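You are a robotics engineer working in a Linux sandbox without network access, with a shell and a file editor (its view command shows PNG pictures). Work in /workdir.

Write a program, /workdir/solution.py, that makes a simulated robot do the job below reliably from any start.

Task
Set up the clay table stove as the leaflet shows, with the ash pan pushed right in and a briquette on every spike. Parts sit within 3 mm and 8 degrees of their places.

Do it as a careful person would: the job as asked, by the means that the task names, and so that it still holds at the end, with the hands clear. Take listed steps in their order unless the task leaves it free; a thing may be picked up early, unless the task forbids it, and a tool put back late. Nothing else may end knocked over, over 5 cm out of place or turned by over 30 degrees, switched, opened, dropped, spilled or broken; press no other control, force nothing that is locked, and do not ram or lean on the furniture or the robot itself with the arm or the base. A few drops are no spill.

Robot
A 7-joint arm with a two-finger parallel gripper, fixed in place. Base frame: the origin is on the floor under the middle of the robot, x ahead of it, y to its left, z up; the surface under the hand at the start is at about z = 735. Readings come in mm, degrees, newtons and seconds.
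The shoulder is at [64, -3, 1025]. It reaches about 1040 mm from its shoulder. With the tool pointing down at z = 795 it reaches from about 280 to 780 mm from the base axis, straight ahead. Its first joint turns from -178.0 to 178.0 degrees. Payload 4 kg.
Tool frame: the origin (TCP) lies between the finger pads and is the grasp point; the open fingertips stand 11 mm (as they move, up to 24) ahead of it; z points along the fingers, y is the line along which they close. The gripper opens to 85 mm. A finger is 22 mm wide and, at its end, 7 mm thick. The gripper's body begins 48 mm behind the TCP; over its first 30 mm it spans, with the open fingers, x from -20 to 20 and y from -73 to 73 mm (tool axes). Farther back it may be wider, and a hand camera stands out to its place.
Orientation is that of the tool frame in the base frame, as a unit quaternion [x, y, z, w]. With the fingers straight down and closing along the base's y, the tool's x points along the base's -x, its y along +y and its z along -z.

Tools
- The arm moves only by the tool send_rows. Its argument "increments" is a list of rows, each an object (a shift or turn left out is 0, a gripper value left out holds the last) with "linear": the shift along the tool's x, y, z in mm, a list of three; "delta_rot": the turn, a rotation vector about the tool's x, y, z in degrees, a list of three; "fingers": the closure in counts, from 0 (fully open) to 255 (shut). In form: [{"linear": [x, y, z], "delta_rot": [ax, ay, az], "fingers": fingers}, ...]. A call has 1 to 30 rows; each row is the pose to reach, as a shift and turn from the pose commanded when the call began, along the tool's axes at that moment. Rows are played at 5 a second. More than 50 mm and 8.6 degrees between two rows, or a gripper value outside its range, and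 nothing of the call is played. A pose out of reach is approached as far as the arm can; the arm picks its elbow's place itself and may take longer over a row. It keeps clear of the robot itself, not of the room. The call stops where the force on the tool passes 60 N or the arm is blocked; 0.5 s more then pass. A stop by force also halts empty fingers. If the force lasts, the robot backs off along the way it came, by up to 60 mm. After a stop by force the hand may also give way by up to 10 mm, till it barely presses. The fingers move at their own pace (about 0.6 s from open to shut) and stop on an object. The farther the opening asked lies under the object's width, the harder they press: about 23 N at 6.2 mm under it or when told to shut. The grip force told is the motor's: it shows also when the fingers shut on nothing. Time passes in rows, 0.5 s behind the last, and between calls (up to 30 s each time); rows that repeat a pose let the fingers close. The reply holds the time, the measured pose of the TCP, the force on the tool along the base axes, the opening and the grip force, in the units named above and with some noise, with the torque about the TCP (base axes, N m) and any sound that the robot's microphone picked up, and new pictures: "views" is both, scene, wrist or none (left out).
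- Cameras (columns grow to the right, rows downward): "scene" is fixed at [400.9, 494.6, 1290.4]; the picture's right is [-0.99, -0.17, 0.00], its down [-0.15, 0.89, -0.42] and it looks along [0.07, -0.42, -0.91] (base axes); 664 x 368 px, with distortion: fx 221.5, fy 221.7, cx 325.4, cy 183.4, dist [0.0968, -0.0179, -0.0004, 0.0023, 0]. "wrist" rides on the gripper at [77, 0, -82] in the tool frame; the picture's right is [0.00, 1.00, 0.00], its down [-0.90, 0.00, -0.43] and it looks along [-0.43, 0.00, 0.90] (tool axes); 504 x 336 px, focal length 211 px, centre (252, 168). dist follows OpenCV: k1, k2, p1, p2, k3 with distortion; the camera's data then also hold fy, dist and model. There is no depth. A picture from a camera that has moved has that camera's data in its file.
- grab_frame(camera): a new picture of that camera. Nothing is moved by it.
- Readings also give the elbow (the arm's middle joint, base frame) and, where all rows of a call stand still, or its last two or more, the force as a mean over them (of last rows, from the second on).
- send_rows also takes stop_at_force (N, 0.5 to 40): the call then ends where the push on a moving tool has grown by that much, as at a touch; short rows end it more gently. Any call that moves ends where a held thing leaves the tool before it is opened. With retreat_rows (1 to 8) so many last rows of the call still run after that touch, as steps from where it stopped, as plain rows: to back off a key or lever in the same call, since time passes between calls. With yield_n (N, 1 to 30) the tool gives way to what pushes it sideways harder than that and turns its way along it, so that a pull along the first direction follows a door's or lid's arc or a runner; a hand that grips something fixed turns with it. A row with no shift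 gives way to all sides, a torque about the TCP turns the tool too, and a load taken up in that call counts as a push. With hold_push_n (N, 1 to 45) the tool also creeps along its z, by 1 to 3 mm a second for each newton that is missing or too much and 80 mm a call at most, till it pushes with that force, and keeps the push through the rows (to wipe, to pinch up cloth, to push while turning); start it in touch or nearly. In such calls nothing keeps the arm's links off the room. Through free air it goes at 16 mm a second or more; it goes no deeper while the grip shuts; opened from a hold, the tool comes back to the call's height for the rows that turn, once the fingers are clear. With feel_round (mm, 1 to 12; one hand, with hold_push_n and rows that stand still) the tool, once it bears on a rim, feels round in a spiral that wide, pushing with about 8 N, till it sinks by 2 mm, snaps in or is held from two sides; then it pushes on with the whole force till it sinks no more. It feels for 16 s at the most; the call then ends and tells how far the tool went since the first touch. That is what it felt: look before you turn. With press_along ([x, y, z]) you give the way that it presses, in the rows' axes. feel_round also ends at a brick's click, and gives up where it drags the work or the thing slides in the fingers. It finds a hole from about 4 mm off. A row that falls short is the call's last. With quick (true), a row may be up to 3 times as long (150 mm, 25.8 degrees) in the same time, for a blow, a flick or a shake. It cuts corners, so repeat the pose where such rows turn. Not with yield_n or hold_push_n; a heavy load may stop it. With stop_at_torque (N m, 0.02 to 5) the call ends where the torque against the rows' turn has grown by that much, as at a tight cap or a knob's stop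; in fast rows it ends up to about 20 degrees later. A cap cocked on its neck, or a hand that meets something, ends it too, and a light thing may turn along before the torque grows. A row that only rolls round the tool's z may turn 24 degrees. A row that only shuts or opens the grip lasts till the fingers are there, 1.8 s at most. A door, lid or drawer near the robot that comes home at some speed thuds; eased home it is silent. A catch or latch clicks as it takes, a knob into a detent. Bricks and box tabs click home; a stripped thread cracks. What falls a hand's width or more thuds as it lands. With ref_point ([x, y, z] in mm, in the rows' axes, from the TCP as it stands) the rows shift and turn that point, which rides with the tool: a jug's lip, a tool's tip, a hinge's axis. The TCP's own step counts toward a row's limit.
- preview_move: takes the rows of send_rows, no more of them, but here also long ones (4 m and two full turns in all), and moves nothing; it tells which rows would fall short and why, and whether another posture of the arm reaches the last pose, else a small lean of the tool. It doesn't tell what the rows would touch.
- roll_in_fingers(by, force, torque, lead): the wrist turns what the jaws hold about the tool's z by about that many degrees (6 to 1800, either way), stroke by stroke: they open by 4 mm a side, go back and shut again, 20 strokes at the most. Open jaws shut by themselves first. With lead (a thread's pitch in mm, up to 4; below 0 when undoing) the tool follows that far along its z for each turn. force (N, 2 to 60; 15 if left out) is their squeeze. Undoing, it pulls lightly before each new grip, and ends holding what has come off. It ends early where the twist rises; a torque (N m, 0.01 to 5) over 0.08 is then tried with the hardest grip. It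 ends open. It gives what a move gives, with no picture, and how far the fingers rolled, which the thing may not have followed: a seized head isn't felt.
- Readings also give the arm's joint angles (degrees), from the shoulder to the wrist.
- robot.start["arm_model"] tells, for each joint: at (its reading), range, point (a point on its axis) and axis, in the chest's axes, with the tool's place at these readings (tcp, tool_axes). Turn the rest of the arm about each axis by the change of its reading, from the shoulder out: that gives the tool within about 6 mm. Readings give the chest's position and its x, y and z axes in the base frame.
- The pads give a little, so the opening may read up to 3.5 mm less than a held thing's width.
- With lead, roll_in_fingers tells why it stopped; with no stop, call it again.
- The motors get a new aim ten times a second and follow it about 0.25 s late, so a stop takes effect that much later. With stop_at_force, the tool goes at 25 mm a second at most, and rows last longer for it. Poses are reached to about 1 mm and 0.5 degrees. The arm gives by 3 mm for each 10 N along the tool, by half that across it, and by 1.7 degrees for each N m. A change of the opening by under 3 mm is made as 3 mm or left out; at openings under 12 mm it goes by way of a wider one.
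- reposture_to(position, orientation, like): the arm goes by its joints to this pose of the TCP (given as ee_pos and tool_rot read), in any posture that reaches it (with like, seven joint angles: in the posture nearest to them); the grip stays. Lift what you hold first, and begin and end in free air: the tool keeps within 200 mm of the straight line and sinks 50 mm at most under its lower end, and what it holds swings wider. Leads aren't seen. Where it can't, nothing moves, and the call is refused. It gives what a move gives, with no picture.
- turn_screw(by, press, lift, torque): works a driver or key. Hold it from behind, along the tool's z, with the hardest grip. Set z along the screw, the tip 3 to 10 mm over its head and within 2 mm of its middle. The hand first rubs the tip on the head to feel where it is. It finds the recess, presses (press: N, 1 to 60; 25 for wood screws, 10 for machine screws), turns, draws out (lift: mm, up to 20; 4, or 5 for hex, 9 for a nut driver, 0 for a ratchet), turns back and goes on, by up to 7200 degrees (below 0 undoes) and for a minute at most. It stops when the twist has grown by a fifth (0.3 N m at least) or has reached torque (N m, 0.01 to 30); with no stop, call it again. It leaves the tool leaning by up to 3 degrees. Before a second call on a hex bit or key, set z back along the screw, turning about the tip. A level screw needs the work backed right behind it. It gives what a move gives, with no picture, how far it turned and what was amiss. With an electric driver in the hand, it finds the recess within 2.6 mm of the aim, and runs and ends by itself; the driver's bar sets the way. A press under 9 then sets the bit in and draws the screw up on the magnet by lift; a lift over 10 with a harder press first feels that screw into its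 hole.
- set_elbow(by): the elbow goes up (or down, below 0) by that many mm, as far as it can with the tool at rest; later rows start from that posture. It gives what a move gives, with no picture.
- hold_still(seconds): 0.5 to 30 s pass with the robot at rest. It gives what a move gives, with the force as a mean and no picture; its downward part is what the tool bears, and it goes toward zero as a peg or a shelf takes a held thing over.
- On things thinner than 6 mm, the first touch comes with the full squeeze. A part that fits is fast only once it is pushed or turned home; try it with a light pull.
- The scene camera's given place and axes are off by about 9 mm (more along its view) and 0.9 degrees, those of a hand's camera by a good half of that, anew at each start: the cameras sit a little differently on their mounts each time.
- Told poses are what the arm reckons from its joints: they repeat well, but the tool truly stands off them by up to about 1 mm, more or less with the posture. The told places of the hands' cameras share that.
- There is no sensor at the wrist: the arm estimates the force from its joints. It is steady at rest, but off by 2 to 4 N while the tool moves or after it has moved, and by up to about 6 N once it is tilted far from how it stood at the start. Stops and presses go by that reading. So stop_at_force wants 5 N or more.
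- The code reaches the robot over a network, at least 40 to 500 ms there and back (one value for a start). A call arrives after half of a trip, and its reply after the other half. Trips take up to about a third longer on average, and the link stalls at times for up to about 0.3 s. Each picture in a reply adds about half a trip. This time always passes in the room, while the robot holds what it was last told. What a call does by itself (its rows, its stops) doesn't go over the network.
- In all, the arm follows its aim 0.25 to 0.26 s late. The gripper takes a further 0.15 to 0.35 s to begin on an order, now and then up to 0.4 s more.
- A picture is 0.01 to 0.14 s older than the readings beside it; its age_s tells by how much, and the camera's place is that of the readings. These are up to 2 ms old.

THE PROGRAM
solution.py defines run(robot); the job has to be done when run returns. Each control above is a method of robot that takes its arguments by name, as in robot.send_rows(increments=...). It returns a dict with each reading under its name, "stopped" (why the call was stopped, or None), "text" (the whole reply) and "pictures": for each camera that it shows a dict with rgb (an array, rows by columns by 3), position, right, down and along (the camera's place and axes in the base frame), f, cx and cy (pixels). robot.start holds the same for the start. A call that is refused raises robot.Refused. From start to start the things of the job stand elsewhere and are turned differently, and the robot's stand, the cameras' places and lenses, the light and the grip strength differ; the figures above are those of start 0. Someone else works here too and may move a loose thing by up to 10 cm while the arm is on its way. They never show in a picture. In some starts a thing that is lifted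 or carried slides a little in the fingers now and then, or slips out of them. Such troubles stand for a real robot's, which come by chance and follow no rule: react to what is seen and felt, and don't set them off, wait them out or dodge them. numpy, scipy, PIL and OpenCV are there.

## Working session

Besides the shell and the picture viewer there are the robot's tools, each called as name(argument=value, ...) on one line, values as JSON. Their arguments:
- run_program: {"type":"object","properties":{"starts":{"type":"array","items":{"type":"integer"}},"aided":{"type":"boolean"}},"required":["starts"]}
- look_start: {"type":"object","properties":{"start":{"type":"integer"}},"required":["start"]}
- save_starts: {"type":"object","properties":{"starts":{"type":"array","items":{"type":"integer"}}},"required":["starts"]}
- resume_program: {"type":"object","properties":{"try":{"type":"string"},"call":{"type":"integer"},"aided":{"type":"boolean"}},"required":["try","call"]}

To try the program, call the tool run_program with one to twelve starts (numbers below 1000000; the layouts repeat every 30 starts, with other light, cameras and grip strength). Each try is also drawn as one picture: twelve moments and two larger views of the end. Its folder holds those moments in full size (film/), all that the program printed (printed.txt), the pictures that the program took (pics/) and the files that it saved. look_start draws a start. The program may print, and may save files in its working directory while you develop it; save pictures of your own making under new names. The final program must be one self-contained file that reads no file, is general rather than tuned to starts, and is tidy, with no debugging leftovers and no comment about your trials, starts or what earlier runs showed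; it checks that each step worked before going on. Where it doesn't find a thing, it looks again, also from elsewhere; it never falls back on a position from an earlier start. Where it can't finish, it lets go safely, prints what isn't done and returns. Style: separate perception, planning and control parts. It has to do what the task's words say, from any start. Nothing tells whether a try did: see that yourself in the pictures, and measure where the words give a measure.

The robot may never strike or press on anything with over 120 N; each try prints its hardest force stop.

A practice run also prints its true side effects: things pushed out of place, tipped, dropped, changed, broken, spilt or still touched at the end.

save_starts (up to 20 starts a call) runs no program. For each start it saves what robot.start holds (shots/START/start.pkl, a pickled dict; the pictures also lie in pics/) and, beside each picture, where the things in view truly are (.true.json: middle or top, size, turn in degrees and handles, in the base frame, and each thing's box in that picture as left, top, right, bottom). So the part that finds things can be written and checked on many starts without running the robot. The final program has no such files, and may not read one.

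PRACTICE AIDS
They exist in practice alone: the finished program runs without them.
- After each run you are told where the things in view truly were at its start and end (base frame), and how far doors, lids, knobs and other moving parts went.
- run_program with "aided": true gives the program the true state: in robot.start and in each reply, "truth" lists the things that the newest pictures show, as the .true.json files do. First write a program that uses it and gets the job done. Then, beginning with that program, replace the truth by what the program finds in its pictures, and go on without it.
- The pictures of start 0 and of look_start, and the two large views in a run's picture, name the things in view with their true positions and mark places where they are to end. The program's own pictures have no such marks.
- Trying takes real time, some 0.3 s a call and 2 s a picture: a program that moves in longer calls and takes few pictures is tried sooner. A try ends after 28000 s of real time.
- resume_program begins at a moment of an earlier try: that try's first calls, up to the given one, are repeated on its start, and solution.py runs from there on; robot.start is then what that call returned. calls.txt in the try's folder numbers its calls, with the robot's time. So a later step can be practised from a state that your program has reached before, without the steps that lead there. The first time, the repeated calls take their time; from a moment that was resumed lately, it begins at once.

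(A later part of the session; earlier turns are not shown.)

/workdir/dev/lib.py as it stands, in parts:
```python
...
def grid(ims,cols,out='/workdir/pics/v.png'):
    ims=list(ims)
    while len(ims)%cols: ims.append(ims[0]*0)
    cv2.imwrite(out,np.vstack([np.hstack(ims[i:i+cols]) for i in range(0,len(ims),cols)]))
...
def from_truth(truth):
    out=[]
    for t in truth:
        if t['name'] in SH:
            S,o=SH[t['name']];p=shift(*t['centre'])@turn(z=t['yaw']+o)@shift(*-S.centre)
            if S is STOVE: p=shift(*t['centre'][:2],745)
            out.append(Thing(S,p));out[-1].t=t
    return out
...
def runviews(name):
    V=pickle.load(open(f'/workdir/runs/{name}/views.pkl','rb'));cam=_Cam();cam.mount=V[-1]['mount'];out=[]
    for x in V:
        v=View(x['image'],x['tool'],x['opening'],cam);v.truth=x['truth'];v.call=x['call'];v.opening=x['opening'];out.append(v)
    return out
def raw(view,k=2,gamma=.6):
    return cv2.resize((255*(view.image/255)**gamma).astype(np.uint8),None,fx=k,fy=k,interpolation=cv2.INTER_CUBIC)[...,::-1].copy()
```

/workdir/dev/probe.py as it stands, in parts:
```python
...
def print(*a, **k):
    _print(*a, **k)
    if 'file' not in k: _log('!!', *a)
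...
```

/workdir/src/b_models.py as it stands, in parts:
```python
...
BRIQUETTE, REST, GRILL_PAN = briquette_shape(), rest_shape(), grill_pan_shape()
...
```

```bash
cd /workdir && cat src/d_planning.py
```

```text
# =============================================================================
# Planning
# =============================================================================

def beyond(excess, scale):
    """The cost of going past a comfortable limit."""
    return (max(0.0, excess) / scale) ** 2


class Reach:
    """Which tool poses the arm takes comfortably, with its elbow up."""

    def __init__(self, start):
        model = start["arm_model"]
        joints = np.array(model["point"])
        self.shoulder = np.r_[joints[0, :2], joints[1, 2]] + start["chest position"]
        self.upper, self.fore, self.hand = np.linalg.norm(np.diff([*joints[1::2], model["tcp"]], axis=0), axis=1)
        self.longest = 0.992 * (self.upper + self.fore)

    def wrist(self, pose):
        return apply(pose, (0, 0, -self.hand)) - self.shoulder

    def joints(self, pose):
        """The seven joint angles, for a wrist within the arm's length."""
        wrist = self.wrist(pose)
        span = min(np.linalg.norm(wrist), self.longest)
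        inner = np.arccos(np.clip([(self.upper ** 2 + span ** 2 - self.fore ** 2) / (2 * self.upper * span),
                                   (span ** 2 - self.upper ** 2 - self.fore ** 2) / (2 * self.upper * self.fore)], -1, 1))
        lift, bend = math.degrees(math.atan2(math.hypot(*wrist[:2]), wrist[2]) - inner[0]), math.degrees(inner[1])
        rest = turn(y=-lift - bend) @ turn(z=-bearing(wrist)) @ pose @ turn(z=180)
        return [bearing(wrist), lift, 0.0, bend, -bearing(rest[:2, 2]), tilt(rest), -bearing(rest[2, :2] * [-1, 1])]

    def strain(self, pose):
        """Near 0 for an easy pose, infinite for one that is not to be tried."""
        _, _, _, bend, twist, nod, roll = self.joints(pose)
        if np.linalg.norm(self.wrist(pose)) > self.longest + 0.1 or bend > 140 or not 6 < nod < 108:
            return math.inf
        if abs(twist) > 110 or abs(roll) > 150:
            return math.inf
        return ((roll / 100) ** 4 + (twist / 70) ** 2 + beyond(36 - bend, 8) + beyond(26 - bend, 2)
                + beyond(bend - 130, 6) + beyond(18 - nod, 8))

    def drawn_in(self, pose):
        """The pose, moved towards the robot as far as the arm's length demands."""
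        wrist = self.wrist(pose)
        excess = math.hypot(*wrist[:2]) - math.sqrt(max(0.0, self.longest ** 2 - wrist[2] ** 2))
        return shift(*-max(0.0, excess) * heading(bearing(wrist))) @ pose


@dataclass
class Grip:
    """A way to hold a part: the tool's pose in the part's frame, and the openings that go with it."""
    tool: np.ndarray
    width: float
    opening: float
    release: float
    cost: float = 0.0
    along_fingers: bool = False
    blind: bool = False

    def backed_off(self, tool, by):
        """A pose on the way to or from the part."""
        slant = min(by, 35.0) if self.along_fingers else 0.0
        return raised(tool @ shift(z=-slant), by - slant)


def pinch(point, orientation, depth, width):
    """The tool's pose with the fingertips `depth` beyond the point."""
    return located(orientation, point) @ shift(z=depth - fingertip_reach(width))


def grips_for(thing):
    """The ways in which the thing may be held, whether or not there is room for them."""
    if thing.shape is ASH_PAN:
        for side, lean in ((0, 15), (0, 25), (0, 5), (0, -5), (180, -15)):
            for opening in (40, 28):
                yield Grip(pinch((-83.5, 0, 6.5), hand(side, lean), 0, 18), 18, opening, 30,
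                           abs(lean - 15) / 15 + (opening < 40), blind=side == 180)
    elif thing.shape is GRATE:
        for side, lean in itertools.product(range(0, 360, 30), (15, 25, 5)):
            yield Grip(pinch((0, 0, 54), hand(side, lean), 12, 18), 18, 44, 34, abs(lean - 15) / 15)
    elif thing.shape is GRILL_PAN:
        for angle, way in itertools.product((*range(30, 151, 15), *range(210, 331, 15)), (1, -1)):
            orientation = turn(z=angle) @ turn(y=15) @ hand(90 * way)
            yield Grip(pinch(116 * heading(angle) + [0, 0, 4], orientation, 0, 4), 4, 17, 17,
                       2 * (angle % 180 in (30, 150)), along_fingers=True)
    elif tilt(thing.pose) < 25:
        top, width, sides = (BRIQUETTE_HEIGHT - 11, 34.7, 60) if thing.shape is BRIQUETTE else (REST_HEIGHT - 8.5, 24, 30)
        for side, lean, spare in itertools.product(range(0, 360, sides), (12, 22, 32, 2, -12), (22, 11)):
            yield Grip(pinch((0, 0, top), hand(side, lean), thing.shape.corners[:, 2].max() - top, width), width,
                       width + spare, width + 7, abs(lean - 12) / 12 + (spare < 22))
    else:
        yield from grips_for_fallen(thing)


def grips_for_fallen(thing):
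    """Grips across a briquette or rest that is not standing, with the fingers closing along a level line."""
    level = apply(inverse(thing.pose), origin(thing.pose) + np.cross(UP, thing.pose[:3, 2]))
    sides = [bearing(level) + way for way in (90, -90)] if np.linalg.norm(level) > 0.2 else range(0, 360, 45)
    for side in sides:
        width = 24.0
        if thing.shape is BRIQUETTE:
            side = 30 * round(side / 30)
            width = 40.0 if side % 60 else 34.7
        for lean, depth, spare in itertools.product(range(-165, 181, 15), (9, 3), (20, 10)):
            tool = pinch(thing.shape.centre, hand(side, lean), depth, width)
            if (thing.pose @ tool)[2, 2] < -0.45:
                yield Grip(tool, width, width + spare, width + 12, (depth < 9) + (spare < 20))


def clearance(body, obstacles):
    """The smallest gap between a thing and the obstacles, up to 12 mm."""
    points, gap = apply(body.pose, body.shape.skin), 12.0
    for obstacle in obstacles:
        corners = obstacle.corners
        near = points[((points > corners.min(0) - gap) & (points < corners.max(0) + gap)).all(1)]
        if len(near):
            gap = min(gap, obstacle.gaps(near).min())
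            if obstacle.shape.radius < 40:
                gap = min(gap, body.gaps(corners).min())
    return gap


@dataclass
class Seat:
    """A place for a part. It is lined up at `lead` from there and let go at `short` from there."""
    name: str
    shape: Shape
    pose: np.ndarray
    lead: tuple
    short: tuple = (0, 0, 0)

    def turns(self):
        """The poses in which the part is let go, all alike but for the part's symmetry."""
        return [shift(*self.short) @ self.pose @ turn(z=angle) for angle in range(0, 360, self.shape.period or 30)]

    def errors(self, thing):
        """How far the thing is from this place: in mm, and in degrees."""
        offset = inverse(self.pose) @ thing.pose
        twist = abs(wrap(yaw(offset), self.shape.period)) if self.shape.period else 0.0
        return float(np.linalg.norm(thing.centre - apply(self.pose, self.shape.centre))), math.hypot(tilt(offset), twist)

    def is_filled(self, thing):
        away, askew = self.errors(thing)
        return away < 2.2 and askew < 5.5

    def is_entered(self, thing):
        """Whether the thing needs no more carrying: it is in place, or it is the ash pan part way into its slot."""
        x, y, z = origin(inverse(self.pose) @ thing.pose)
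        sliding = self.shape is ASH_PAN and x > -75 and math.hypot(y, z) < 6 and self.errors(thing)[1] < 6
        return sliding or self.is_filled(thing)


def seats(scene):
    """The places in the leaflet's order."""
    stove = scene.stove.pose
    inwards = stove[:3, 0]
    yield Seat("ash pan", ASH_PAN, stove @ shift(-38, 0, SLOT_FLOOR - 0.5), -135 * inwards + 5 * UP, -50 * inwards)
    yield Seat("grate", GRATE, stove @ shift(z=LEDGE_HEIGHT), 64 * UP)
    off_centre = (origin(scene.placed.get("grate", scene.stove).pose) - origin(stove)) * [1, 1, 0]
    for number, spike in enumerate(sorted(SPIKES, key=lambda spike: -spike[0]), 1):
        pose = shift(*0.7 * off_centre) @ stove @ shift(*spike, LEDGE_HEIGHT + GRATE_THICKNESS)
        yield Seat(f"briquette {number}", BRIQUETTE, pose, 28 * UP)
    for number, pin in enumerate(PINS, 1):
        yield Seat(f"pan rest {number}", REST, stove @ shift(*pin, STOVE_HEIGHT), 22 * UP)
    yield Seat("grill pan", GRILL_PAN, stove @ shift(z=STOVE_HEIGHT + REST_HEIGHT) @ turn(z=90), 12 * UP)


@dataclass
class Plan:
    thing: Thing
    grip: Grip
    goal: np.ndarray
    cost: float


class Planner:
    """Chooses grips and goals that the arm reaches and that leave the hand room."""

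    def __init__(self, scene, reach):
        self.scene, self.reach = scene, reach

    def tightness(self, grip, tool, opening, thing):
        """The cost of bringing the hand to that pose, with that opening, to take or leave the thing."""
        strain = self.reach.strain(tool)
        if strain + self.reach.strain(grip.backed_off(tool, 45)) == math.inf:
            return math.inf
        obstacles, gap = self.scene.obstacles(thing), math.inf
        for by in (7 if grip.along_fingers else 0, 20, 50, 90):
            gap = min(gap, clearance(Thing(hand_shape(round(opening)), grip.backed_off(tool, by)), obstacles))
            if gap < 0.5:
                return math.inf
        return strain + beyond(6 - gap, 1.5)

    def cost_to_take(self, thing, grip):
        return grip.cost + self.tightness(grip, thing.pose @ grip.tool, grip.opening, thing)

    def cost_to_leave(self, thing, grip, goal, lead):
        tool = goal @ grip.tool
        return self.reach.strain(shift(*lead) @ tool) + self.tightness(grip, tool, grip.release, thing)

    def best_goal(self, thing, grip, goals, lead, limit=math.inf):
        """The cheapest of the goals for a thing held with that grip, as (cost, goal), if it is under the limit."""
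        best = (limit, None)
        strains = [self.reach.strain(goal @ grip.tool) + self.reach.strain(shift(*lead) @ goal @ grip.tool) for goal in goals]
        for index in np.argsort(strains):
            if strains[index] >= best[0]:
                break
            cost = self.cost_to_leave(thing, grip, goals[index], lead)
            if cost < best[0]:
                best = (cost, goals[index])
        return best

    def transfer(self, things, goals, lead, exact=True):
        """The best plan that brings one of the things to one of the goals, or None."""
        options = [(grip.cost + self.reach.strain(thing.pose @ grip.tool), thing, grip)
                   for thing in things for grip in grips_for(thing) if not (exact and grip.blind)]
        best = Plan(None, None, None, math.inf)
        for bound, thing, grip in sorted(options, key=lambda option: option[0]):
            if bound >= best.cost:
                break
            taking = self.cost_to_take(thing, grip)
            if taking < best.cost:
                leaving, goal = self.best_goal(thing, grip, goals, lead, best.cost - taking)
                if goal is not None:
                    best = Plan(thing, grip, goal, taking + leaving)
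        return best if best.thing else None

    def runway(self):
        return Thing(RUNWAY, self.scene.stove.pose)

    def in_the_way(self, seat):
        """Loose things that lie in the place, or where the part has to pass."""
        spaces = [Thing(seat.shape, seat.pose), Thing(seat.shape, shift(*seat.lead) @ seat.pose)]
        if seat.shape is ASH_PAN:
            spaces.append(self.runway())
        return [thing for thing in self.scene.loose if any(thing.gap_to(space) < 0 for space in spaces)]

    def spare_places(self, thing, attitude, angles):
        """Poses on the board where the thing can be put down with room around it."""
        scene, shape = self.scene, thing.shape
        others = scene.things(thing) + ([] if "ash pan" in scene.placed else [self.runway()])
        spots = [apply(scene.board.pose, (x, y, 0)) * [1, 1, 0] for x in range(-130, 100, 30) for y in range(-400, 401, 30)]
        spots.sort(key=lambda spot: np.linalg.norm(spot - thing.centre * [1, 1, 0]))
        places = []
        for angle in angles:
            pose = resting(shape, turn(z=angle) @ attitude, scene.level)
            there = (Thing(shape, shift(*spot) @ pose) for spot in spots)
            there = (place for place in there if scene.on_board(place.corners).all())
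            room = 45 if shape.radius < 40 else 10
            free = (place.pose for place in there if all(place.gap_to(other) > room for other in others))
            places += itertools.islice(free, 0, 12, 4)
        return places

    def spare_choices(self, thing):
        """Lists of spare places, the most useful way of lying first."""
        if thing.shape is ASH_PAN:
            yield self.spare_places(thing, UPRIGHT, (90, -90))
        yield self.spare_places(thing, UPRIGHT, range(0, 360, 30))
        if thing.shape is BRIQUETTE:
            yield self.spare_places(thing, UPSIDE_DOWN, range(0, 360, 30))
        if thing.shape in (BRIQUETTE, REST):
            yield [place @ turn(z=roll) for place in self.spare_places(thing, ON_ITS_SIDE, range(0, 360, 45))
                   for roll in range(0, 360, 60)]

    def set_aside(self, thing):
        """A plan that leaves the thing on a free spot, standing if it can be, or None."""
        plans = (self.transfer([thing], places, 20 * UP, exact=False) for places in self.spare_choices(thing))
        return next(filter(None, plans), None)
```

```bash
cd /workdir && cat src/e_control.py
```

```text
# =============================================================================
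# Control
# =============================================================================

class Setback(Exception):
    """A step did not go as planned; the scene has to be looked at again."""


class Arm:
    """Moves the tool through poses in the base frame and keeps the latest readings."""

    OPENINGS = (0.0, 8.3, 17.9, 32.0, 45.1, 57.9, 72.0, 85.0)
    COUNTS = (255, 230, 200, 160, 120, 80, 40, 0)
    ROWS_PER_CALL = 30

    def __init__(self, robot):
        self.robot, self.reading = robot, robot.start
        self.reach = Reach(robot.start)
        self.aim = self.pose
        self.camera = Camera(robot.start["pictures"]["wrist"], self.pose)

    @property
    def pose(self):
        pose = shift(*self.reading["ee_pos"])
        pose[:3, :3] = Rotation.from_quat(self.reading["tool_rot"]).as_matrix()
        return pose

    @property
    def opening(self):
        return self.reading["opening"]

    @property
    def azimuth(self):
        return bearing(self.reach.wrist(self.aim))

    @property
    def is_twisted(self):
        """Whether the elbow has wandered off to one side."""
        return abs(self.reading["joint angles"][2]) > 40

    def _play(self, poses, opening=None, **options):
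        """Plays the poses as rows. Returns False where a stop ended them early."""
        for first in range(0, len(poses), self.ROWS_PER_CALL):
            batch = poses[first:first + self.ROWS_PER_CALL]
            steps = [inverse(self.aim) @ pose for pose in batch]
            rows = [{"linear": origin(step).tolist(), "delta_rot": rotation_vector(step).tolist()} for step in steps]
            if opening is not None:
                for row in rows:
                    row["fingers"] = int(round(np.interp(opening, self.OPENINGS, self.COUNTS)))
            self.reading = self.robot.send_rows(increments=rows, **options)
            self.aim = batch[-1]
            if self.reading["stopped"]:
                self.aim = self.pose
                return False
            if "out of reach" in self.reading["text"] or distance(self.aim, self.pose) > 25:
                self.aim = self.pose
                raise Setback("the arm fell short of a pose")
        return True

    def _line(self, start, end, step):
        """Poses from start to end, eased at both ends. The camera never swings through the robot's side."""
        (lean0, side0), (lean1, side1) = lean_and_side(start), lean_and_side(end)
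        arm0, arm1 = (bearing(origin(pose) - self.reach.shoulder) for pose in (start, end))
        side0, side1 = arm0 + wrap(side0 - arm0), arm1 + wrap(side1 - arm1)
        if abs(wrap(side1 - side0)) < 10:
            side1 = side0 + wrap(side1 - side0)
        swing = abs(side1 - side0) + np.linalg.norm(lean1 - lean0) * 2 + abs(side1 - side0) * np.linalg.norm(lean0) / 60
        count = max(1, math.ceil(1.6 * max(distance(start, end) / step, swing / min(8.0, step / 4))))
        poses = []
        for share in (1 - np.cos(np.pi * np.arange(1, count + 1) / count)) / 2:
            orientation = turn(z=side0 + share * (side1 - side0)) @ turn(*(lean0 + share * (lean1 - lean0))) @ hand(0)
            poses.append(self.reach.drawn_in(located(orientation, origin(start) + share * (origin(end) - origin(start)))))
        return poses

    def move(self, *stations, step=45.0, opening=None):
        """Goes through the stations in free air."""
        poses, last = [], self.aim
        for station in stations:
            if distance(last, station) + angle_between(last, station) > 0.05:
                poses += self._line(last, station, step)
                last = poses[-1]
        if not self._play(poses + [last], opening):
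            raise Setback(f"a move was stopped ({self.reading['stopped']})")
        lag = inverse(self.aim) @ self.pose
        self.aim = self.aim @ shift(*0.6 * origin(lag)) @ turn(*0.6 * rotation_vector(lag))

    def settle_at(self, pose):
        """Goes to a pose close by, and corrects until the readings agree with it."""
        for _ in range(4):
            self.move(pose, step=15)
            if distance(self.pose, pose) < 0.4 and angle_between(self.pose, pose) < 0.3:
                break

    def feel_to(self, pose, last=10.0, force=8.0):
        """Goes straight to the pose, slowly over the `last` mm. Returns False where it met something before."""
        start, length = self.aim, distance(self.aim, pose)
        slow = min(last, length)
        ways = [*np.linspace(0, length - slow, math.ceil((length - slow) / 6) + 1)[1:],
                *np.linspace(length - slow, length, math.ceil(slow / 2) + 1)[1:], length]
        swing = rotation_vector(inverse(start) @ pose)
        poses = [located(start @ turn(*share * swing), origin(start) + share * (origin(pose) - origin(start)))
                 for share in np.array(ways) / max(length, 1e-6)]
        return self._play(poses, stop_at_force=force)

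    def feel_round(self, radius=4.0, force=10.0):
        """Feels downwards for a hole or a peg, in a spiral."""
        self._play([self.aim] * 3, hold_push_n=force, feel_round=radius, press_along=(-UP @ self.aim[:3, :3]).tolist())
        self.aim = self.pose

    def set_opening(self, opening):
        self._play([self.aim] * 3, opening)

    def look(self):
        self._play([self.aim], views="wrist")
        return View(self.reading["pictures"]["wrist"], self.pose, self.opening, self.camera)

    def straighten(self, height):
        """Brings the arm, by its joints, into a plain posture with the elbow up and the hand at that height."""
        for radius in (500, 420, 560):
            position = self.reach.shoulder + radius * heading(self.azimuth)
            pose = at_height(located(hand(self.azimuth, 20), position), height)
            try:
                self.reading = self.robot.reposture_to(position=origin(pose).tolist(), like=self.reach.joints(pose),
                                                       orientation=Rotation.from_matrix(pose[:3, :3]).as_quat().tolist())
            except self.robot.Refused:
                continue
            self.aim = self.pose
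            return

    def camera_at(self, position, orientation):
        """The tool pose with that orientation which puts the camera at the position."""
        return located(orientation, position - apply(orientation, origin(self.camera.mount)))

    def vantage(self, target, side, away, lean=25):
        """A tool pose from which the camera, turned to that side, has the target in the middle of its picture."""
        outwards = bearing(target - self.reach.shoulder)
        poses = []
        for extra in (0, 10, 20, 30):
            orientation = turn(*extra * heading(outwards - 90)) @ hand(side, lean)
            poses.append(self.camera_at(target - away * (orientation @ self.camera.mount)[:3, 2], orientation))
        return min(poses, key=lambda pose: round(min(self.reach.strain(pose), 99) / 3))


class Job:
    """Puts the parts in their places one after the other, and starts a step afresh where it goes wrong."""

    TABLE_HEIGHT, SURVEY_HEIGHT, FREE_HEIGHT = 735.0, 1110.0, 1075.0
    # Stations of the camera: x, y, and the side of the hand that it is on.
    SURVEY = ((530, -130, -90), (530, 90, -90), (530, 20, 90), (530, 220, 90), (530, 400, 90), (530, 560, 90))
    SECOND_SURVEY = ((480, -330, -90), (680, -200, -20), (700, 30, 0), (680, 300, 20), (600, 520, 40), (380, 600, 110))
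    ATTEMPTS = 8
    HEADROOM = 22.0

    def __init__(self, robot):
        self.arm = Arm(robot)
        self.scene = self.planner = None
        self.held, self.grip, self.grasp = None, None, None
        self.hints = []

    # ----- Getting about -----

    def lowest(self, tool):
        """The height of the lowest point of the hand, and of what it holds, with the tool at that pose."""
        points = hand_shape(round(self.arm.opening)).corners
        if self.held:
            points = np.vstack([points, apply(self.grasp, self.held.shape.corners)])
        return apply(tool, points)[:, 2].min()

    def overhead(self, tool):
        """The pose, raised until it is above everything on the bench."""
        top = self.scene.top if self.scene else self.TABLE_HEIGHT + 200
        return raised(tool, max(0.0, top + self.HEADROOM - self.lowest(tool)))

    def travel(self, tool, opening=None):
        arm = self.arm
        if arm.is_twisted and not self.held:
            arm.move(self.overhead(arm.aim), at_height(arm.aim, max(arm.aim[2, 3], self.FREE_HEIGHT)))
            arm.straighten(self.FREE_HEIGHT)
        arm.move(self.overhead(arm.aim), self.overhead(tool), tool, opening=opening)

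    def look_from(self, tool):
        self.travel(tool, opening=85)
        return self.arm.look()

    # ----- Finding things -----

    def sweep(self, stations):
        """Views of the bench from above, beginning at the nearer end."""
        poses = [self.arm.camera_at((x, y, self.SURVEY_HEIGHT), hand(side, 25)) for x, y, side in stations]
        if distance(self.arm.aim, poses[-1]) < distance(self.arm.aim, poses[0]):
            poses.reverse()
        return [self.look_from(pose) for pose in poses]

    def look_around(self, target, stations):
        """Views of a point; each station is the camera's side relative to the arm, its distance, and a lean."""
        outwards, views = bearing(target - self.arm.reach.shoulder), []
        if stations[0][0] * self.arm.reading["joint angles"][6] < 0:
            stations = stations[::-1]
        for side, away, lean in stations:
            tool = self.arm.reach.drawn_in(self.overhead(self.arm.vantage(target, outwards + side, away, lean)))
            while clearance(Thing(hand_shape(85), tool), self.scene.bounds) < 10:
                tool = raised(tool, 20)
            views.append(self.look_from(tool))
        return views

    def look_into_stove(self):
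        mouth = apply(self.scene.stove.pose, (0, 0, STOVE_HEIGHT))
        return self.look_around(mouth, ((80, 200, 15), (0, 200, 30), (-80, 200, 15)))

    def find_bench(self):
        """Finds the stove, calibrates the camera on it, and finds the loose parts."""
        views = []
        for stations in (self.SURVEY, self.SECOND_SURVEY):
            views += self.sweep(stations)
            stove = find_stove(views, self.TABLE_HEIGHT)
            calibrate(self.arm.camera, stove, views)
            if stove.support < BELIEVED:
                continue
            self.scene = Scene(stove)
            mouth = apply(stove.pose, (0, 0, STOVE_HEIGHT))
            views += self.look_around(mouth, ((95, 200, 10), (0, 270, 30), (0, 170, 15), (-95, 200, 10)))
            calibrate(self.arm.camera, stove, views)
            if stove.support > CONFIRMED:
                self.scene = Scene(stove)
                self.planner = Planner(self.scene, self.arm.reach)
                self.scene.find_loose(views)
                self.study_small_things(lambda thing: tilt(thing.pose) > 3)
                return
        raise Setback("the stove was not found")

    def find_again(self):
        """Looks for the loose parts anew, from more and more places while one is not accounted for."""
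        scene, views = self.scene, []
        known = [thing for thing in scene.loose if thing not in scene.refuted]
        hints = known + self.hints + [Thing(seat.shape, seat.pose) for seat in self.open_seats()]
        for more in (lambda: self.sweep(self.SURVEY), self.look_into_stove, lambda: self.sweep(self.SECOND_SURVEY)):
            views += more()
            scene.find_loose(views, hints)
            if not any(map(scene.missing, KIT)):
                break
        self.study_small_things(lambda thing: tilt(thing.pose) > 3 or all(
            distance(thing.pose, other.pose) > 3 for other in known))

    def study_small_things(self, is_doubtful):
        """Looks at doubtful briquettes and pan rests from both of their ends and from one side."""
        for thing in [thing for thing in self.scene.loose if thing.shape in (BRIQUETTE, REST) and is_doubtful(thing)]:
            outwards = bearing(thing.centre - self.arm.reach.shoulder)
            side = wrap(bearing(thing.pose[:3, 2]) - outwards, 180) if 20 < tilt(thing.pose) < 160 else 0.0
            stations = ((side, 200, -10), (side, 200, 55), (side - math.copysign(80, side), 180, 15))
            self.scene.settle(thing, self.look_around(thing.centre, stations))

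    # ----- Taking and leaving -----

    def take(self, thing, grip):
        """Grips the thing after a last look from just above, and lifts it clear of its support."""
        arm, tool = self.arm, thing.pose @ grip.tool
        above = max(thing.corners[:, 2].max() + 20, self.scene.level + 75) - self.lowest(tool)
        self.travel(grip.backed_off(tool, above), opening=grip.opening)
        if not self.scene.follow(thing, arm.look()):
            raise Setback(f"things are not where they were around the {thing.shape.name}")
        if self.planner.cost_to_take(thing, grip) == math.inf:
            raise Setback(f"there is no room to take the {thing.shape.name} that way")
        tool = thing.pose @ grip.tool
        arm.settle_at(grip.backed_off(tool, above))
        if not grip.along_fingers or arm.feel_to(grip.backed_off(tool, 35), last=0):
            arm.feel_to(tool, last=8)
        if distance(arm.pose, tool) > 4:
            self.back_off(grip)
            raise Setback(f"the hand met something on its way to the {thing.shape.name}")
        arm.set_opening(0)
        if not max(1.5, grip.width - 6) < arm.opening < grip.width + 6:
            arm.set_opening(grip.opening)
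            self.back_off(grip)
            raise Setback(f"the fingers did not close on the {thing.shape.name}")
        self.held, self.grip, self.grasp = thing, grip, inverse(arm.pose) @ thing.pose
        self.grasp[1, 3] = inverse(grip.tool)[1, 3]  # The fingers have centred it between them.
        self.scene.loose.remove(thing)
        arm.move(raised(arm.aim, 30), step=12)

    def back_off(self, grip):
        self.arm.move(grip.backed_off(self.arm.aim, 35), grip.backed_off(self.arm.aim, 65), step=20)

    def has_hold(self):
        return self.arm.opening > max(1.5, self.grip.width - 8)

    def check_hold(self):
        if not self.has_hold():
            raise Setback(f"the {self.held.shape.name} slipped out of the fingers")

    def measure_grasp(self):
        """Sees how the part sits in the fingers now. Returns the stove's apparent shift in the same picture."""
        view = self.arm.look()
        self.check_hold()
        found = find_in_hand(self.held.shape, self.grasp, view, self.scene.things())
        if found.support > FAINT and not self.grip.blind:
            self.grasp = inverse(self.arm.pose) @ found.pose
        return self.scene.drift([view], [found, *self.scene.placed.values()])

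    def tool_for(self, pose):
        """The tool pose that gives the held part that pose."""
        return pose @ inverse(self.grasp)

    def line_up(self, goal, lead):
        """Brings the held part to its lead in front of the goal. Returns the goal as the camera has it there."""
        arm = self.arm
        drift = self.measure_grasp()
        for _ in range(3):
            tool = self.tool_for(drift @ shift(*lead) @ goal)
            arm.move(at_height(tool, max(tool[2, 3], arm.aim[2, 3])), step=20)
            if distance(arm.aim, tool) > 3 and not arm.feel_to(tool, last=0):
                arm.move(raised(arm.aim, 25), step=15)
            drift = self.measure_grasp()
            if distance(self.tool_for(drift @ shift(*lead) @ goal), arm.pose) < 3:
                break
        else:
            raise Setback(f"the {self.held.shape.name} could not be lined up")
        if self.planner.cost_to_leave(None, replace(self.grip, tool=inverse(self.grasp)), goal, lead) == math.inf:
            raise Setback(f"the {self.held.shape.name} sits too badly in the fingers")
        arm.settle_at(self.tool_for(drift @ shift(*lead) @ goal))
        return drift @ goal

    def put(self, goal, lead, on_peg=False):
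        """Carries the held part to the goal, feels it home and lets go of it."""
        arm = self.arm
        self.travel(self.overhead(self.tool_for(shift(*lead) @ goal)))
        for again in (False, True):
            end = self.tool_for(self.line_up(goal, lead))
            start = arm.aim
            if math.hypot(*lead[:2]) < 1 or arm.feel_to(raised(end, lead[2]), last=0, force=10):
                arm.feel_to(raised(end, -0.8), last=min(lead[2], 26))
            if again and on_peg and self.has_hold() and 5 < distance(arm.pose, end) < lead[2]:
                arm.feel_round()
            self.check_hold()
            if distance(arm.pose, end) < 5:
                return self.let_go()
            arm.move(start, step=15)
        raise Setback(f"the {self.held.shape.name} would not go into its place")

    def let_go(self):
        """Opens the fingers and backs off. Returns the thing where it was left."""
        thing = Thing(self.held.shape, self.arm.pose @ self.grasp)
        self.hints, self.held = [thing], None
        self.arm.set_opening(self.grip.release)
        self.back_off(self.grip)
        return thing

    def set_aside(self, thing):
        """Puts a loose thing on a free spot, better placed for what is to come."""
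        plan = self.planner.set_aside(thing)
        if not plan:
            raise Setback(f"there is no way to take the {thing.shape.name}")
        self.take(thing, plan.grip)
        self.put(plan.goal, 20 * UP)
        self.scene.loose.append(right_way_round(Thing(thing.shape, plan.goal)))

    def free_hand(self):
        """Leaves the hand empty and above the bench. A part that it still holds goes back where it came from."""
        arm = self.arm
        if self.held and self.has_hold():
            tool = self.tool_for(self.held.pose)
            self.travel(self.overhead(tool))
            if arm.feel_to(raised(tool, 20), last=0):
                arm.feel_to(raised(tool, -3), last=23)
            self.let_go()
        self.held = None
        arm.move(self.overhead(arm.aim), step=20)

    # ----- The steps of the leaflet -----

    def open_seats(self):
        return [seat for seat in seats(self.scene) if seat.name not in self.scene.placed]

    def push_home(self, thing, seat):
        """Pushes the ash pan, which lies in its slot, right in with the shut fingers."""
        arm = self.arm

        def behind(pose, gap):
            return pose @ pinch((-107 - gap, 0, 7), hand(0, 40), 0, 0)

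        start = behind(shift(*(origin(thing.pose) - origin(seat.pose)) * [1, 1, 0]) @ seat.pose, 12)
        self.travel(raised(start, 45), opening=0)
        if not arm.feel_to(start, last=0):
            raise Setback("the hand met something behind the ash pan")
        arm.feel_to(behind(seat.pose, -8), last=24)
        arm.move(shift(*-20 * seat.pose[:3, 0]) @ arm.aim, step=15)

    def inspect(self, seat, left):
        """The part as it is seen now; `left` is how the hand left it."""
        scene, expected = self.scene, Thing(seat.shape, seat.pose)
        if seat.shape in (BRIQUETTE, REST):
            self.travel(self.overhead(self.arm.aim), opening=85)
            found = scene.seated(expected, [self.arm.look()])
            if found.support > BELIEVED and seat.is_filled(found):
                return found
        views = self.look_around(expected.centre, ((50, 250, 20), (0, 260, 40), (-50, 250, 20)))
        found = likelier(scene.seated(expected, views), scene.seated(left, views))
        if found.support < FAINT:
            raise Setback(f"the {seat.shape.name} is not seen in its place")
        return found

    def review(self):
        """Checks the parts in place once more, before the grill pan hides them."""
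        scene, views = self.scene, self.look_into_stove()
        for seat in seats(scene):
            if seat.name in scene.placed:
                found = scene.seated(scene.placed[seat.name], views)
                if found.shown > 40 and (found.support < ABSENT or seat.errors(found)[0] > 4):
                    del scene.placed[seat.name]
                    self.hints = [found]
                    raise Setback(f"the {seat.name} has left its place")

    def attempt(self, seat):
        """One move towards filling the seat. The part counts as placed only once it is seen there."""
        scene, planner = self.scene, self.planner
        parts = [thing for thing in scene.loose if thing.shape is seat.shape]
        blockers = planner.in_the_way(seat)
        for blocker in blockers:
            if blocker not in parts:
                self.set_aside(blocker)
        parts = [thing for thing in parts if thing in blockers] or parts
        if not parts:
            raise Setback(f"no {seat.shape.name} was found")
        thing = min(parts, key=seat.errors)
        if seat.is_entered(thing):
            scene.loose.remove(thing)
            self.travel(self.overhead(self.arm.vantage(thing.centre, self.arm.azimuth, 200)))
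        else:
            if seat.shape is GRILL_PAN and not blockers:
                self.review()
            plan = planner.transfer([thing for thing in parts if tilt(thing.pose) < 25], seat.turns(), seat.lead)
            if not plan:
                return self.set_aside(thing)
            self.take(plan.thing, plan.grip)
            thing = self.put(plan.goal, seat.lead, on_peg=seat.shape in (BRIQUETTE, REST))
        if seat.shape is ASH_PAN:
            self.push_home(thing, seat)
        thing = self.inspect(seat, thing)
        if seat.is_filled(thing):
            scene.placed[seat.name] = thing
        else:
            scene.loose.append(thing)

    def set_up(self):
        self.arm.straighten(max(self.arm.pose[2, 3], self.FREE_HEIGHT))
        self.find_bench()
        attempts, upset = collections.Counter(), False
        while self.open_seats():
            seat = self.open_seats()[0]
            attempts[seat.name] += 1
            if attempts[seat.name] > self.ATTEMPTS:
                raise Setback(f"the {seat.name} could not be put in its place")
            try:
                if upset:
                    self.free_hand()
                    self.find_again()
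                    upset = False
                self.attempt(seat)
            except Setback as setback:
                print(f"{seat.name}: {setback}")
                upset = True


def run(robot):
    job = Job(robot)
    try:
        job.set_up()
        print("The stove is set up.")
    except (Setback, robot.Refused) as trouble:
        undone = ", ".join(seat.name for seat in job.open_seats()) if job.scene else "any of the parts"
        print(f"Stopped: {trouble}. Not put in place: {undone}.")
    try:
        job.free_hand()
    except (Setback, robot.Refused) as trouble:
        print(f"The hand could not be freed: {trouble}.")
```

```bash
cd /workdir && cat dev/probe.py dev/lib.py build.sh dev/q4.py dev/tune.py dev/plan1.py; ls runs | tail -30
```

```text
# ---- development probe ----
import pickle, time as _time
np.set_printoptions(precision=1, suppress=True, linewidth=200)
_LOG = open('log.txt', 'w')
_J = [None]
def _log(*a):
    t = _J[0].arm.reading['t'] if _J[0] else 0
    print(f'[{t:6.1f} c{_N[0]}]', *a, file=_LOG, flush=True)
_N = [0]; _VIEWS = []
_print = print
def print(*a, **k):
    _print(*a, **k)
    if 'file' not in k: _log('!!', *a)
def _wrap(cls, name, after):
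    f = getattr(cls, name) if cls else globals()[name]
    def g(*a, **k):
        r = f(*a, **k); after(r, *a, **k); return r
    if cls: setattr(cls, name, g)
    else: globals()[name] = g
def _d(t): return f'{t.shape.name} {t.centre} tilt {tilt(t.pose):.1f} yaw {yaw(t.pose):.1f} sup {t.support:.2f}/{t.shown}'
def _truth(arm, t):
    T = [x for x in arm.reading.get('truth') or [] if t.shape.name in x['name']]
    if not T: return ''
    x = min(T, key=lambda x: np.linalg.norm(t.centre - x['centre'])); return f" ERR {t.centre - x['centre']} tt {x['tilt']}"
class _Robot:
    def __init__(s, r): s._r = r; s.start = r.start; s.Refused = r.Refused
    def __getattr__(s, n):
        def f(**k):
            _N[0] += 1; r = getattr(s._r, n)(**k)
            extra = [l for l in r['text'].split('\n') if not l.startswith(('t:', 'ee_pos', 'tool_rot', 'contact_force', 'wrist_torque', 'opening', 'finger_force', 'joint angles', 'elbow', 'chest', 'joints allow', 'picture', 'wrist', 'truth', 'mean'))]
            if r['stopped'] or extra: _log('  reply', r['stopped'], r['ee_pos'], r['contact_force'], r['opening'], ' | '.join(extra)[:260])
            return r
        return f
def _looked(v, arm):
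    _VIEWS.append(dict(image=arm.reading['pictures']['wrist'], tool=arm.pose, opening=arm.opening, mount=arm.camera.mount, truth=arm.reading.get('truth'), call=_N[0]))
_wrap(Arm, 'look', _looked)
_wrap(Job, '__init__', lambda r, j, robot: _J.__setitem__(0, j))
_wrap(Scene, 'find_loose', lambda r, s, *a: _log('found (v%d)' % (len(_VIEWS) - 1), _d(s.stove), *['\n      ' + _d(t) for t in s.loose]))
_wrap(Scene, 'follow', lambda r, s, t, v: _log('follow v%d' % (len(_VIEWS) - 1), r, _d(rated(t, [v], s.things(t))), _truth(_J[0].arm, t)))
_wrap(Scene, 'seated', lambda r, s, t, v: _log('seated v%d' % (len(_VIEWS) - 1), _d(r), 'moved', r.centre - t.centre, _truth(_J[0].arm, r)))
_wrap(Scene, 'settle', lambda r, s, t, v: _log('settle v%d' % (len(_VIEWS) - 1), _d(t), '=>', 'gone' if t in s.refuted else _d(s.loose[-1]) + _truth(_J[0].arm, s.loose[-1])))
_wrap(Arm, 'straighten', lambda r, a, h: _log('straightened', a.reading['joint angles']))
_wrap(Scene, 'drift', lambda r, s, v, h: np.linalg.norm(origin(r)) > 1.0 and _log('   drift', origin(r)))
_wrap(Seat, 'is_filled', lambda r, s, t: s.errors(t)[0] < 20 and _log('   errors', s.name, np.array(s.errors(t))))
def _inhand(r, shape, grasp, v, o):
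    old = Thing(shape, v.hand.pose @ grasp); R = v.hand.pose[:3, :3]
    _log('in hand v%d' % (len(_VIEWS) - 1), f'{shape.name} sup {r.support:.2f}/{r.shown} slide', R.T @ (r.centre - old.centre), rotation_vector(inverse(v.hand.pose) @ r.pose @ inverse(old.pose) @ v.hand.pose), f'w {_J[0].arm.opening}', _truth(_J[0].arm, r))
_wrap(None, 'find_in_hand', _inhand)
_wrap(Planner, 'transfer', lambda r, *a, **k: _log('plan', r and (r.thing.shape.name, r.thing.centre, round(r.cost, 1), lean_and_side(r.thing.pose @ r.grip.tool), lean_and_side(r.goal @ r.grip.tool)[1], r.grip.opening)))
_f = Job.let_go
_LAST = [None]
def _insp(r, j, seat, left):
    if seat.shape is GRILL_PAN and _LAST[0] is not None:
        tool, grip = _LAST[0]; nominal = tool @ inverse(grip.tool); g = np.linalg.norm(grip.tool[:2, 3]); out = apply(nominal, grip.tool[:3, 3]) - origin(nominal); a = bearing(out)
        _log('   pan: seen - nominal (towards grip, across, up)', apply(turn(z=-a), origin(r.pose) - origin(nominal)), 'seen - left', apply(turn(z=-a), origin(r.pose) - origin(left.pose)), 'nominal tilt', apply(turn(z=-a), nominal[:3, 2]) * 57.3)
_wrap(Job, 'inspect', _insp)
def _lg(j):
    _LAST[0] = j.arm.pose, j.grip
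    _log('let go', j.held.shape.name, Thing(j.held.shape, j.arm.pose @ j.grasp).centre, j.arm.reading['contact_force'], j.arm.reading['joint angles']); return _f(j)
Job.let_go = _lg
_run = run
def run(robot):
    try: _run(_Robot(robot))
    finally:
        _log('end', _time.process_time()); pickle.dump(_VIEWS, open('views.pkl', 'wb'))
import pickle,glob,time,sys
exec(open('/workdir/src/a_geometry.py').read()+open('/workdir/src/b_models.py').read()+open('/workdir/src/c_perception.py').read())
np.set_printoptions(precision=2,suppress=True,linewidth=200)
def toolpose(r):
    p=shift(*r['ee_pos']);p[:3,:3]=Rotation.from_quat(r['tool_rot']).as_matrix();return p
def load(s):
    sh=pickle.load(open(f'/workdir/runs/015_start{s}/shots.pkl','rb'))
    cam=Camera(sh[0]['pic'],toolpose(sh[0]['reading']))
    for x in sh: x['view']=View(x['pic'],toolpose(x['reading']),x['reading']['opening'],cam)
    truth={}
    for x in sh:
        for t in x['truth']: truth[(t['name'],tuple(t['centre']))]=t
    return sh,cam,list(truth.values())
def draw(view,things,k=2,gamma=.8,hand=False):
    im=cv2.resize((255*(view.image/255)**gamma).astype(np.uint8),None,fx=k,fy=k,interpolation=cv2.INTER_CUBIC)[...,::-1].copy()
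    P=lambda u:tuple(np.round(((u+.5)*k-.5)*16).astype(int))
    for t in things:
        m=view.match(t,[o for o in things if o is not t],1.5)
        if m is None: continue
        for u,o,d in zip(view.project(m.points),m.offsets,m.distinct):
            v=d*np.exp(-(o/.8)**2)
            cv2.circle(im,P(u),18,(0,int(255*v),int(255*(1-v))),-1,cv2.LINE_AA,4)
    if hand:
        for s in view.hand.shape.solids:
            h=cv2.convexHull(((view.project(apply(view.hand.pose,s)).clip(-4000,4000)+.5)*k).astype(np.int32));cv2.polylines(im,[h],True,(255,255,0),1)
    return im
def grid(ims,cols,out='/workdir/pics/v.png'):
    ims=list(ims)
    while len(ims)%cols: ims.append(ims[0]*0)
    cv2.imwrite(out,np.vstack([np.hstack(ims[i:i+cols]) for i in range(0,len(ims),cols)]))
CAL0=None
def single(f,cal=True):
    d=pickle.load(open(f'/workdir/runs/{f}.pkl','rb'));tool=toolpose(d['state'])
    cam=Camera(d['pictures']['wrist'],tool)
    if cal:
        m=shift(77,0,-82);m[:3,:3]=Rotation.from_matrix(np.array([[0,1,0],[-.9026,0,-.4305],[-.4305,0,.9026]]).T).as_matrix()
        cam.mount=m@shift(4.34,.97,-4.63)@turn(.04,.52,-.16)
    return View(d['pictures']['wrist'],tool,d['state']['opening'],cam),d.get('truth') or pickle.load(open('/workdir/runs/007_start0/ash_pre.pkl','rb'))['truth']
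SH={'ash pan':(ASH_PAN,90),'spiked grate':(GRATE,90),'short charcoal briquette':(BRIQUETTE,30),'pan rest':(REST,0),'domed grill pan':(GRILL_PAN,0),'clay table stove':(STOVE,90)}
def from_truth(truth):
    out=[]
    for t in truth:
        if t['name'] in SH:
            S,o=SH[t['name']];p=shift(*t['centre'])@turn(z=t['yaw']+o)@shift(*-S.centre)
            if S is STOVE: p=shift(*t['centre'][:2],745)
            out.append(Thing(S,p));out[-1].t=t
    return out
def support(t,v,o): return rated(t,v,o).support
class _Cam: pass
def runviews(name):
    V=pickle.load(open(f'/workdir/runs/{name}/views.pkl','rb'));cam=_Cam();cam.mount=V[-1]['mount'];out=[]
    for x in V:
        v=View(x['image'],x['tool'],x['opening'],cam);v.truth=x['truth'];v.call=x['call'];v.opening=x['opening'];out.append(v)
    return out
def raw(view,k=2,gamma=.6):
    return cv2.resize((255*(view.image/255)**gamma).astype(np.uint8),None,fx=k,fy=k,interpolation=cv2.INTER_CUBIC)[...,::-1].copy()
#!/bin/sh
cd /workdir; cat src/a_*.py src/b_*.py src/c_*.py src/d_*.py src/e_*.py $1 > solution.py; python -m py_compile solution.py && wc -l solution.py
from lib import *
import re
ims=[]
for r in ('020_start37','020_start50','020_start38'):
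    V=runviews(r);log=open(f'/workdir/runs/{r}/log.txt').read()
    ns=[int(re.findall(r'follow v(\d+) \w+ grill',log)[0]),int(re.findall(r'in hand v(\d+) grill',log)[1]),int(re.findall(r'seated v(\d+) grill',log)[0])]
    for n in ns:
        v=V[n];T=[t for t in from_truth(v.truth) if t.shape is GRILL_PAN]
        ims.append(draw(v,T,1,.8))
grid(ims,3)
from lib import *
def tune(build,p,K,data,spread,its=10,span=1.5):
    """data: list of [thing, views, others]"""
    for it in range(its):
        S=build(p);Ds=[build({**p,k:p[k]+.01}) for k in K];A=[];B=[];W=[]
        for i,(t,vs,oth) in enumerate(data):
            t.shape=S
            for v in vs:
                m=v.match(t,oth,span if it>2 else span*1.5)
                if m is None: continue
                eye=apply(inverse(t.pose),origin(v.pose));C=S.contours(eye)[:,:3]
                loc=apply(inverse(t.pose),m.points);idx=np.linalg.norm(loc[:,None]-C[None],axis=2).argmin(1)
                r=np.zeros((len(idx),len(K)+6*len(data)))
                for j,D in enumerate(Ds): r[:,j]=(m.slopes*((D.contours(eye)[:,:3]-C)[idx]*100@t.pose[:3,:3].T)).sum(1)
                r[:,len(K)+6*i:len(K)+6*i+6]=m.rows(shift(*t.centre));A.append(r);B.append(m.offsets);W.append(m.distinct)
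        sp=np.r_[[1]*len(K),np.tile(spread,len(data))]
        x=robust_step(np.vstack(A),np.concatenate(B),np.concatenate(W),.35,sp,sp*0)
        for j,k in enumerate(K): p[k]+=x[j]
        for i,(t,vs,oth) in enumerate(data):
            f=shift(*t.centre);t.pose=f@small_motion(x[len(K)+6*i:][:6])@inverse(f)@t.pose
    print({k:round(float(p[k]),2) for k in K},np.median(abs(np.concatenate(B))).round(3),np.mean([support(*d) or 0 for d in data]).round(3))
    return p
def gather(S):
    data=[]
    for s in (2,35,67,16,59,80,3):
        sh,cam,truth=load(s);T=from_truth(truth);st=[t for t in T if t.shape is STOVE][0];p0=origin(st.pose).copy()
        calibrate(cam,st,[x['view'] for x in sh if x['tag']!='close'])
        for t in T:
            if t is not st: t.pose=shift(*(origin(st.pose)-p0))@t.pose
        for t in T:
            if t.shape is S and t.t['tilt']<1:
                vs=[x['view'] for x in sh if np.linalg.norm(origin(x['view'].pose)-t.centre)<300]
                data.append([t,vs,[o for o in T if o is not t]])
    return data
def singles(S,names,group=False):
    data=[]
    for f in names:
        v,tr=single(f);T=from_truth(tr)
        t=min([t for t in T if t.shape is S],key=lambda t:np.linalg.norm(t.centre-origin(v.hand.pose)))
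        if group and data: data[0][1].append(v)
        else: data.append([t,[v],[x for x in T if x is not t]])
    return data
if __name__=='__main__':
    def ash(p):
        rim,floor=rectangle(p['r0'],p['r1'],-p['rw'],p['rw'],p['rz']),rectangle(p['f0'],p['f1'],-p['fw'],p['fw'],p['fz'])
        plate,handle=box(p['p0'],p['p1'],-p['pw'],p['pw'],0,p['pz']),box(p['h0'],p['p0'],-p['hw'],p['hw'],5,p['hz'])
        inner=rim+[[1,1,0],[-1,1,0],[-1,-1,0],[1,-1,0]]
        solids=wall(rim,floor*[1,1,0]+(rim-inner)*1.5,inner,floor,pieces=4)+[box(-57,94,-35,35,0,p['fz']),plate,handle]
        R=lambda P,n:np.vstack([line(a,b,k) for a,b,k in zip(P,np.roll(P,-1,0),n)])
        edges=[R(floor,(14,8,14,8)),R(handle[4:],(5,0,5,3)),line(plate[4],plate[7],10),line(plate[5],plate[6],10),uprights(plate[[0,3]],plate[[4,7]],4)]
        rods=[(a,b,p['rr'],k) for a,b,k in zip(rim,np.roll(rim,-1,0),(12,6,12,6))]
        return Shape('ash pan',solids,edges,rods)
    d=[x for x in gather(ASH_PAN) if x[1]]+singles(ASH_PAN,['006_start0/ash_'+c for c in 'abcd']+['007_start0/ash_pre'],True)+singles(ASH_PAN,['007_start0/ash_front','007_start0/ash_lift','007_start0/ash_grip','007_start0/ash_at'])
    p=dict(r0=-60,r1=97.5,rw=38.7,rz=23.5,rr=1.1,f0=-58,f1=94.5,fw=36,fz=2,p0=-68,p1=-66.2,pw=47,pz=30,h0=-98.5,hw=9,hz=23)
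    p=tune(ash,p,list(p),d,(.3,.3,.05,.01,.01,.5),20,1.2)
    ims=[]
    for t,vs,o in d[-3:]:
        for v in vs: ims.append(draw(v,[t],1.5,1)[:,100:660])
    grid(ims[:6],3)
    def rest(p):
        edges=[circle(p['r1'],26,20),circle(p['r'],p['zc'],20),circle(p['r'],p['zb'],16),circle(6,0,10)]
        return Shape('pan rest',[np.vstack([prism(p['r'],0,p['zc'],16),polygon(p['r1'],26,16)])],edges,[((0,0,0),(0,0,25),p['r'],6)],0)
    d=singles(REST,[f'009_start0/r{i}_{w}' for i in range(3) for w in('pre','lift','over','done')])
    for t,vs,o in d: t.pose=fit(t,vs,o,(3,3,.1,.01,.01,.01)).pose
    p=tune(rest,dict(r1=11,r=12,zc=24.8,zb=.3),['r1','r','zc','zb'],d,(.5,.5,.03,.01,.01,.01),20,1.)
from lib import *
import json
exec(open('/workdir/src/d_planning.py').read())
def layout(s):
    d=pickle.load(open(f'/workdir/shots/{s}/start.pkl','rb'));T={}
    for f in glob.glob(f'/workdir/shots/{s}/pics/*.true.json'):
        j=json.load(open(f)); j=j if isinstance(j,list) else j.get('things',j)
        for t in j: T[(t['name'],tuple(t['centre']))]=t
    th=[t for t in from_truth(T.values()) if t.shape is not STOVE]
    g=[t for t in th if t.shape is GRATE][0].centre
    sc=Scene(Thing(STOVE,shift(g[0]-30,g[1]+235,745)));sc.loose=th
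    for t in th:
        if t.t['tilt']>60: t.pose=shift(*t.centre[:2])@resting(t.shape,turn(z=80)@ON_ITS_SIDE,735)
        elif t.t['tilt']>2 and t.shape is ASH_PAN: t.pose=shift(*t.centre)@turn(y=-4)@shift(*-t.centre)@t.pose
    return sc,Reach(d)
def desc(tool,R): 
    return f"{R.joints(tool)[6]:.0f}"
if __name__=='__main__':
  for s in (range(30) if len(sys.argv)<2 else map(int,sys.argv[1:])):
    sc,R=layout(s);P=Planner(sc,R);t0=time.time();o=[]
    for seat in seats(sc):
        for b in [b for b in P.in_the_way(seat) if b.shape is not seat.shape]:
            p=P.set_aside(b);o.append(f'[aside {b.shape.name} {p and round(p.cost,1)}]');b.pose=p.goal
        for k in range(3):
            c=[t for t in sc.loose if t.shape is seat.shape]
            if not c: o.append('none');p=None;break
            p=P.transfer([t for t in c if tilt(t.pose)<25],seat.turns(),seat.lead)
            if p: break
            p=P.set_aside(c[0]);o.append(f'[reset {seat.name} {p and (round(p.cost,1),p.goal[:3,3].round(),round(yaw(p.goal)),round(tilt(p.goal)))}]')
            if not p: break
            c[0].pose=right_way_round(Thing(c[0].shape,p.goal)).pose
        if not p: o.append('FAIL '+seat.name);continue
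        o.append(f'{p.cost:.1f}');sc.loose.remove(p.thing);sc.placed[seat.name]=Thing(seat.shape,seat.pose)
    print(s,origin(sc.stove.pose)[:2],' '.join(o),f'{time.time()-t0:.0f}s',flush=True)
014_start4
014_start5
014_start9
015_start16
015_start2
015_start3
015_start35
015_start41
015_start59
015_start67
015_start80
016_start41
017_start13
017_start19
017_start41
018_start30
019_start31
019_start32
019_start34
019_start50
019_start55
019_start89
020_start31
020_start32
020_start36
020_start37
020_start38
020_start39
020_start50
020_start55
```

```bash
cd /workdir/dev && cat > r1.py <<'E'
from lib import *
import re
ims=[]
for r in ('020_start37','020_start38'):
    V=runviews(r);log=open(f'/workdir/runs/{r}/log.txt').read()
    ns=[int(re.findall(r'follow v(\d+) \w+ grill',log)[0]),int(re.findall(r'seated v(\d+) grill',log)[0])-1]
    for n in ns:
        v=V[n];T=[t for t in from_truth(v.truth) if t.shape is GRILL_PAN];print(r,n,T[0].t)
        ims.append(raw(v,2,.8))
grid(ims,2)
E
python r1.py
```

```text
020_start37 104 {'name': 'domed grill pan', 'centre': [584.0, 586.0, 775.0], 'size': [290.0, 252.0, 60.0], 'yaw': 86.0, 'tilt': 0, 'foot_top_z': [745.0, 805.0]}
020_start37 108 {'name': 'domed grill pan', 'centre': [622.0, 190.0, 901.0], 'size': [290.0, 252.0, 60.0], 'yaw': 79.0, 'tilt': 0, 'foot_top_z': [871.0, 931.0]}
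020_start38 61 {'name': 'domed grill pan', 'centre': [638.0, 599.0, 775.0], 'size': [290.0, 252.0, 60.0], 'yaw': 0.0, 'tilt': 0, 'foot_top_z': [745.0, 805.0]}
020_start38 65 {'name': 'domed grill pan', 'centre': [673.0, 295.0, 901.0], 'size': [290.0, 252.0, 60.0], 'yaw': -89.0, 'tilt': 0, 'foot_top_z': [871.0, 931.0]}
```

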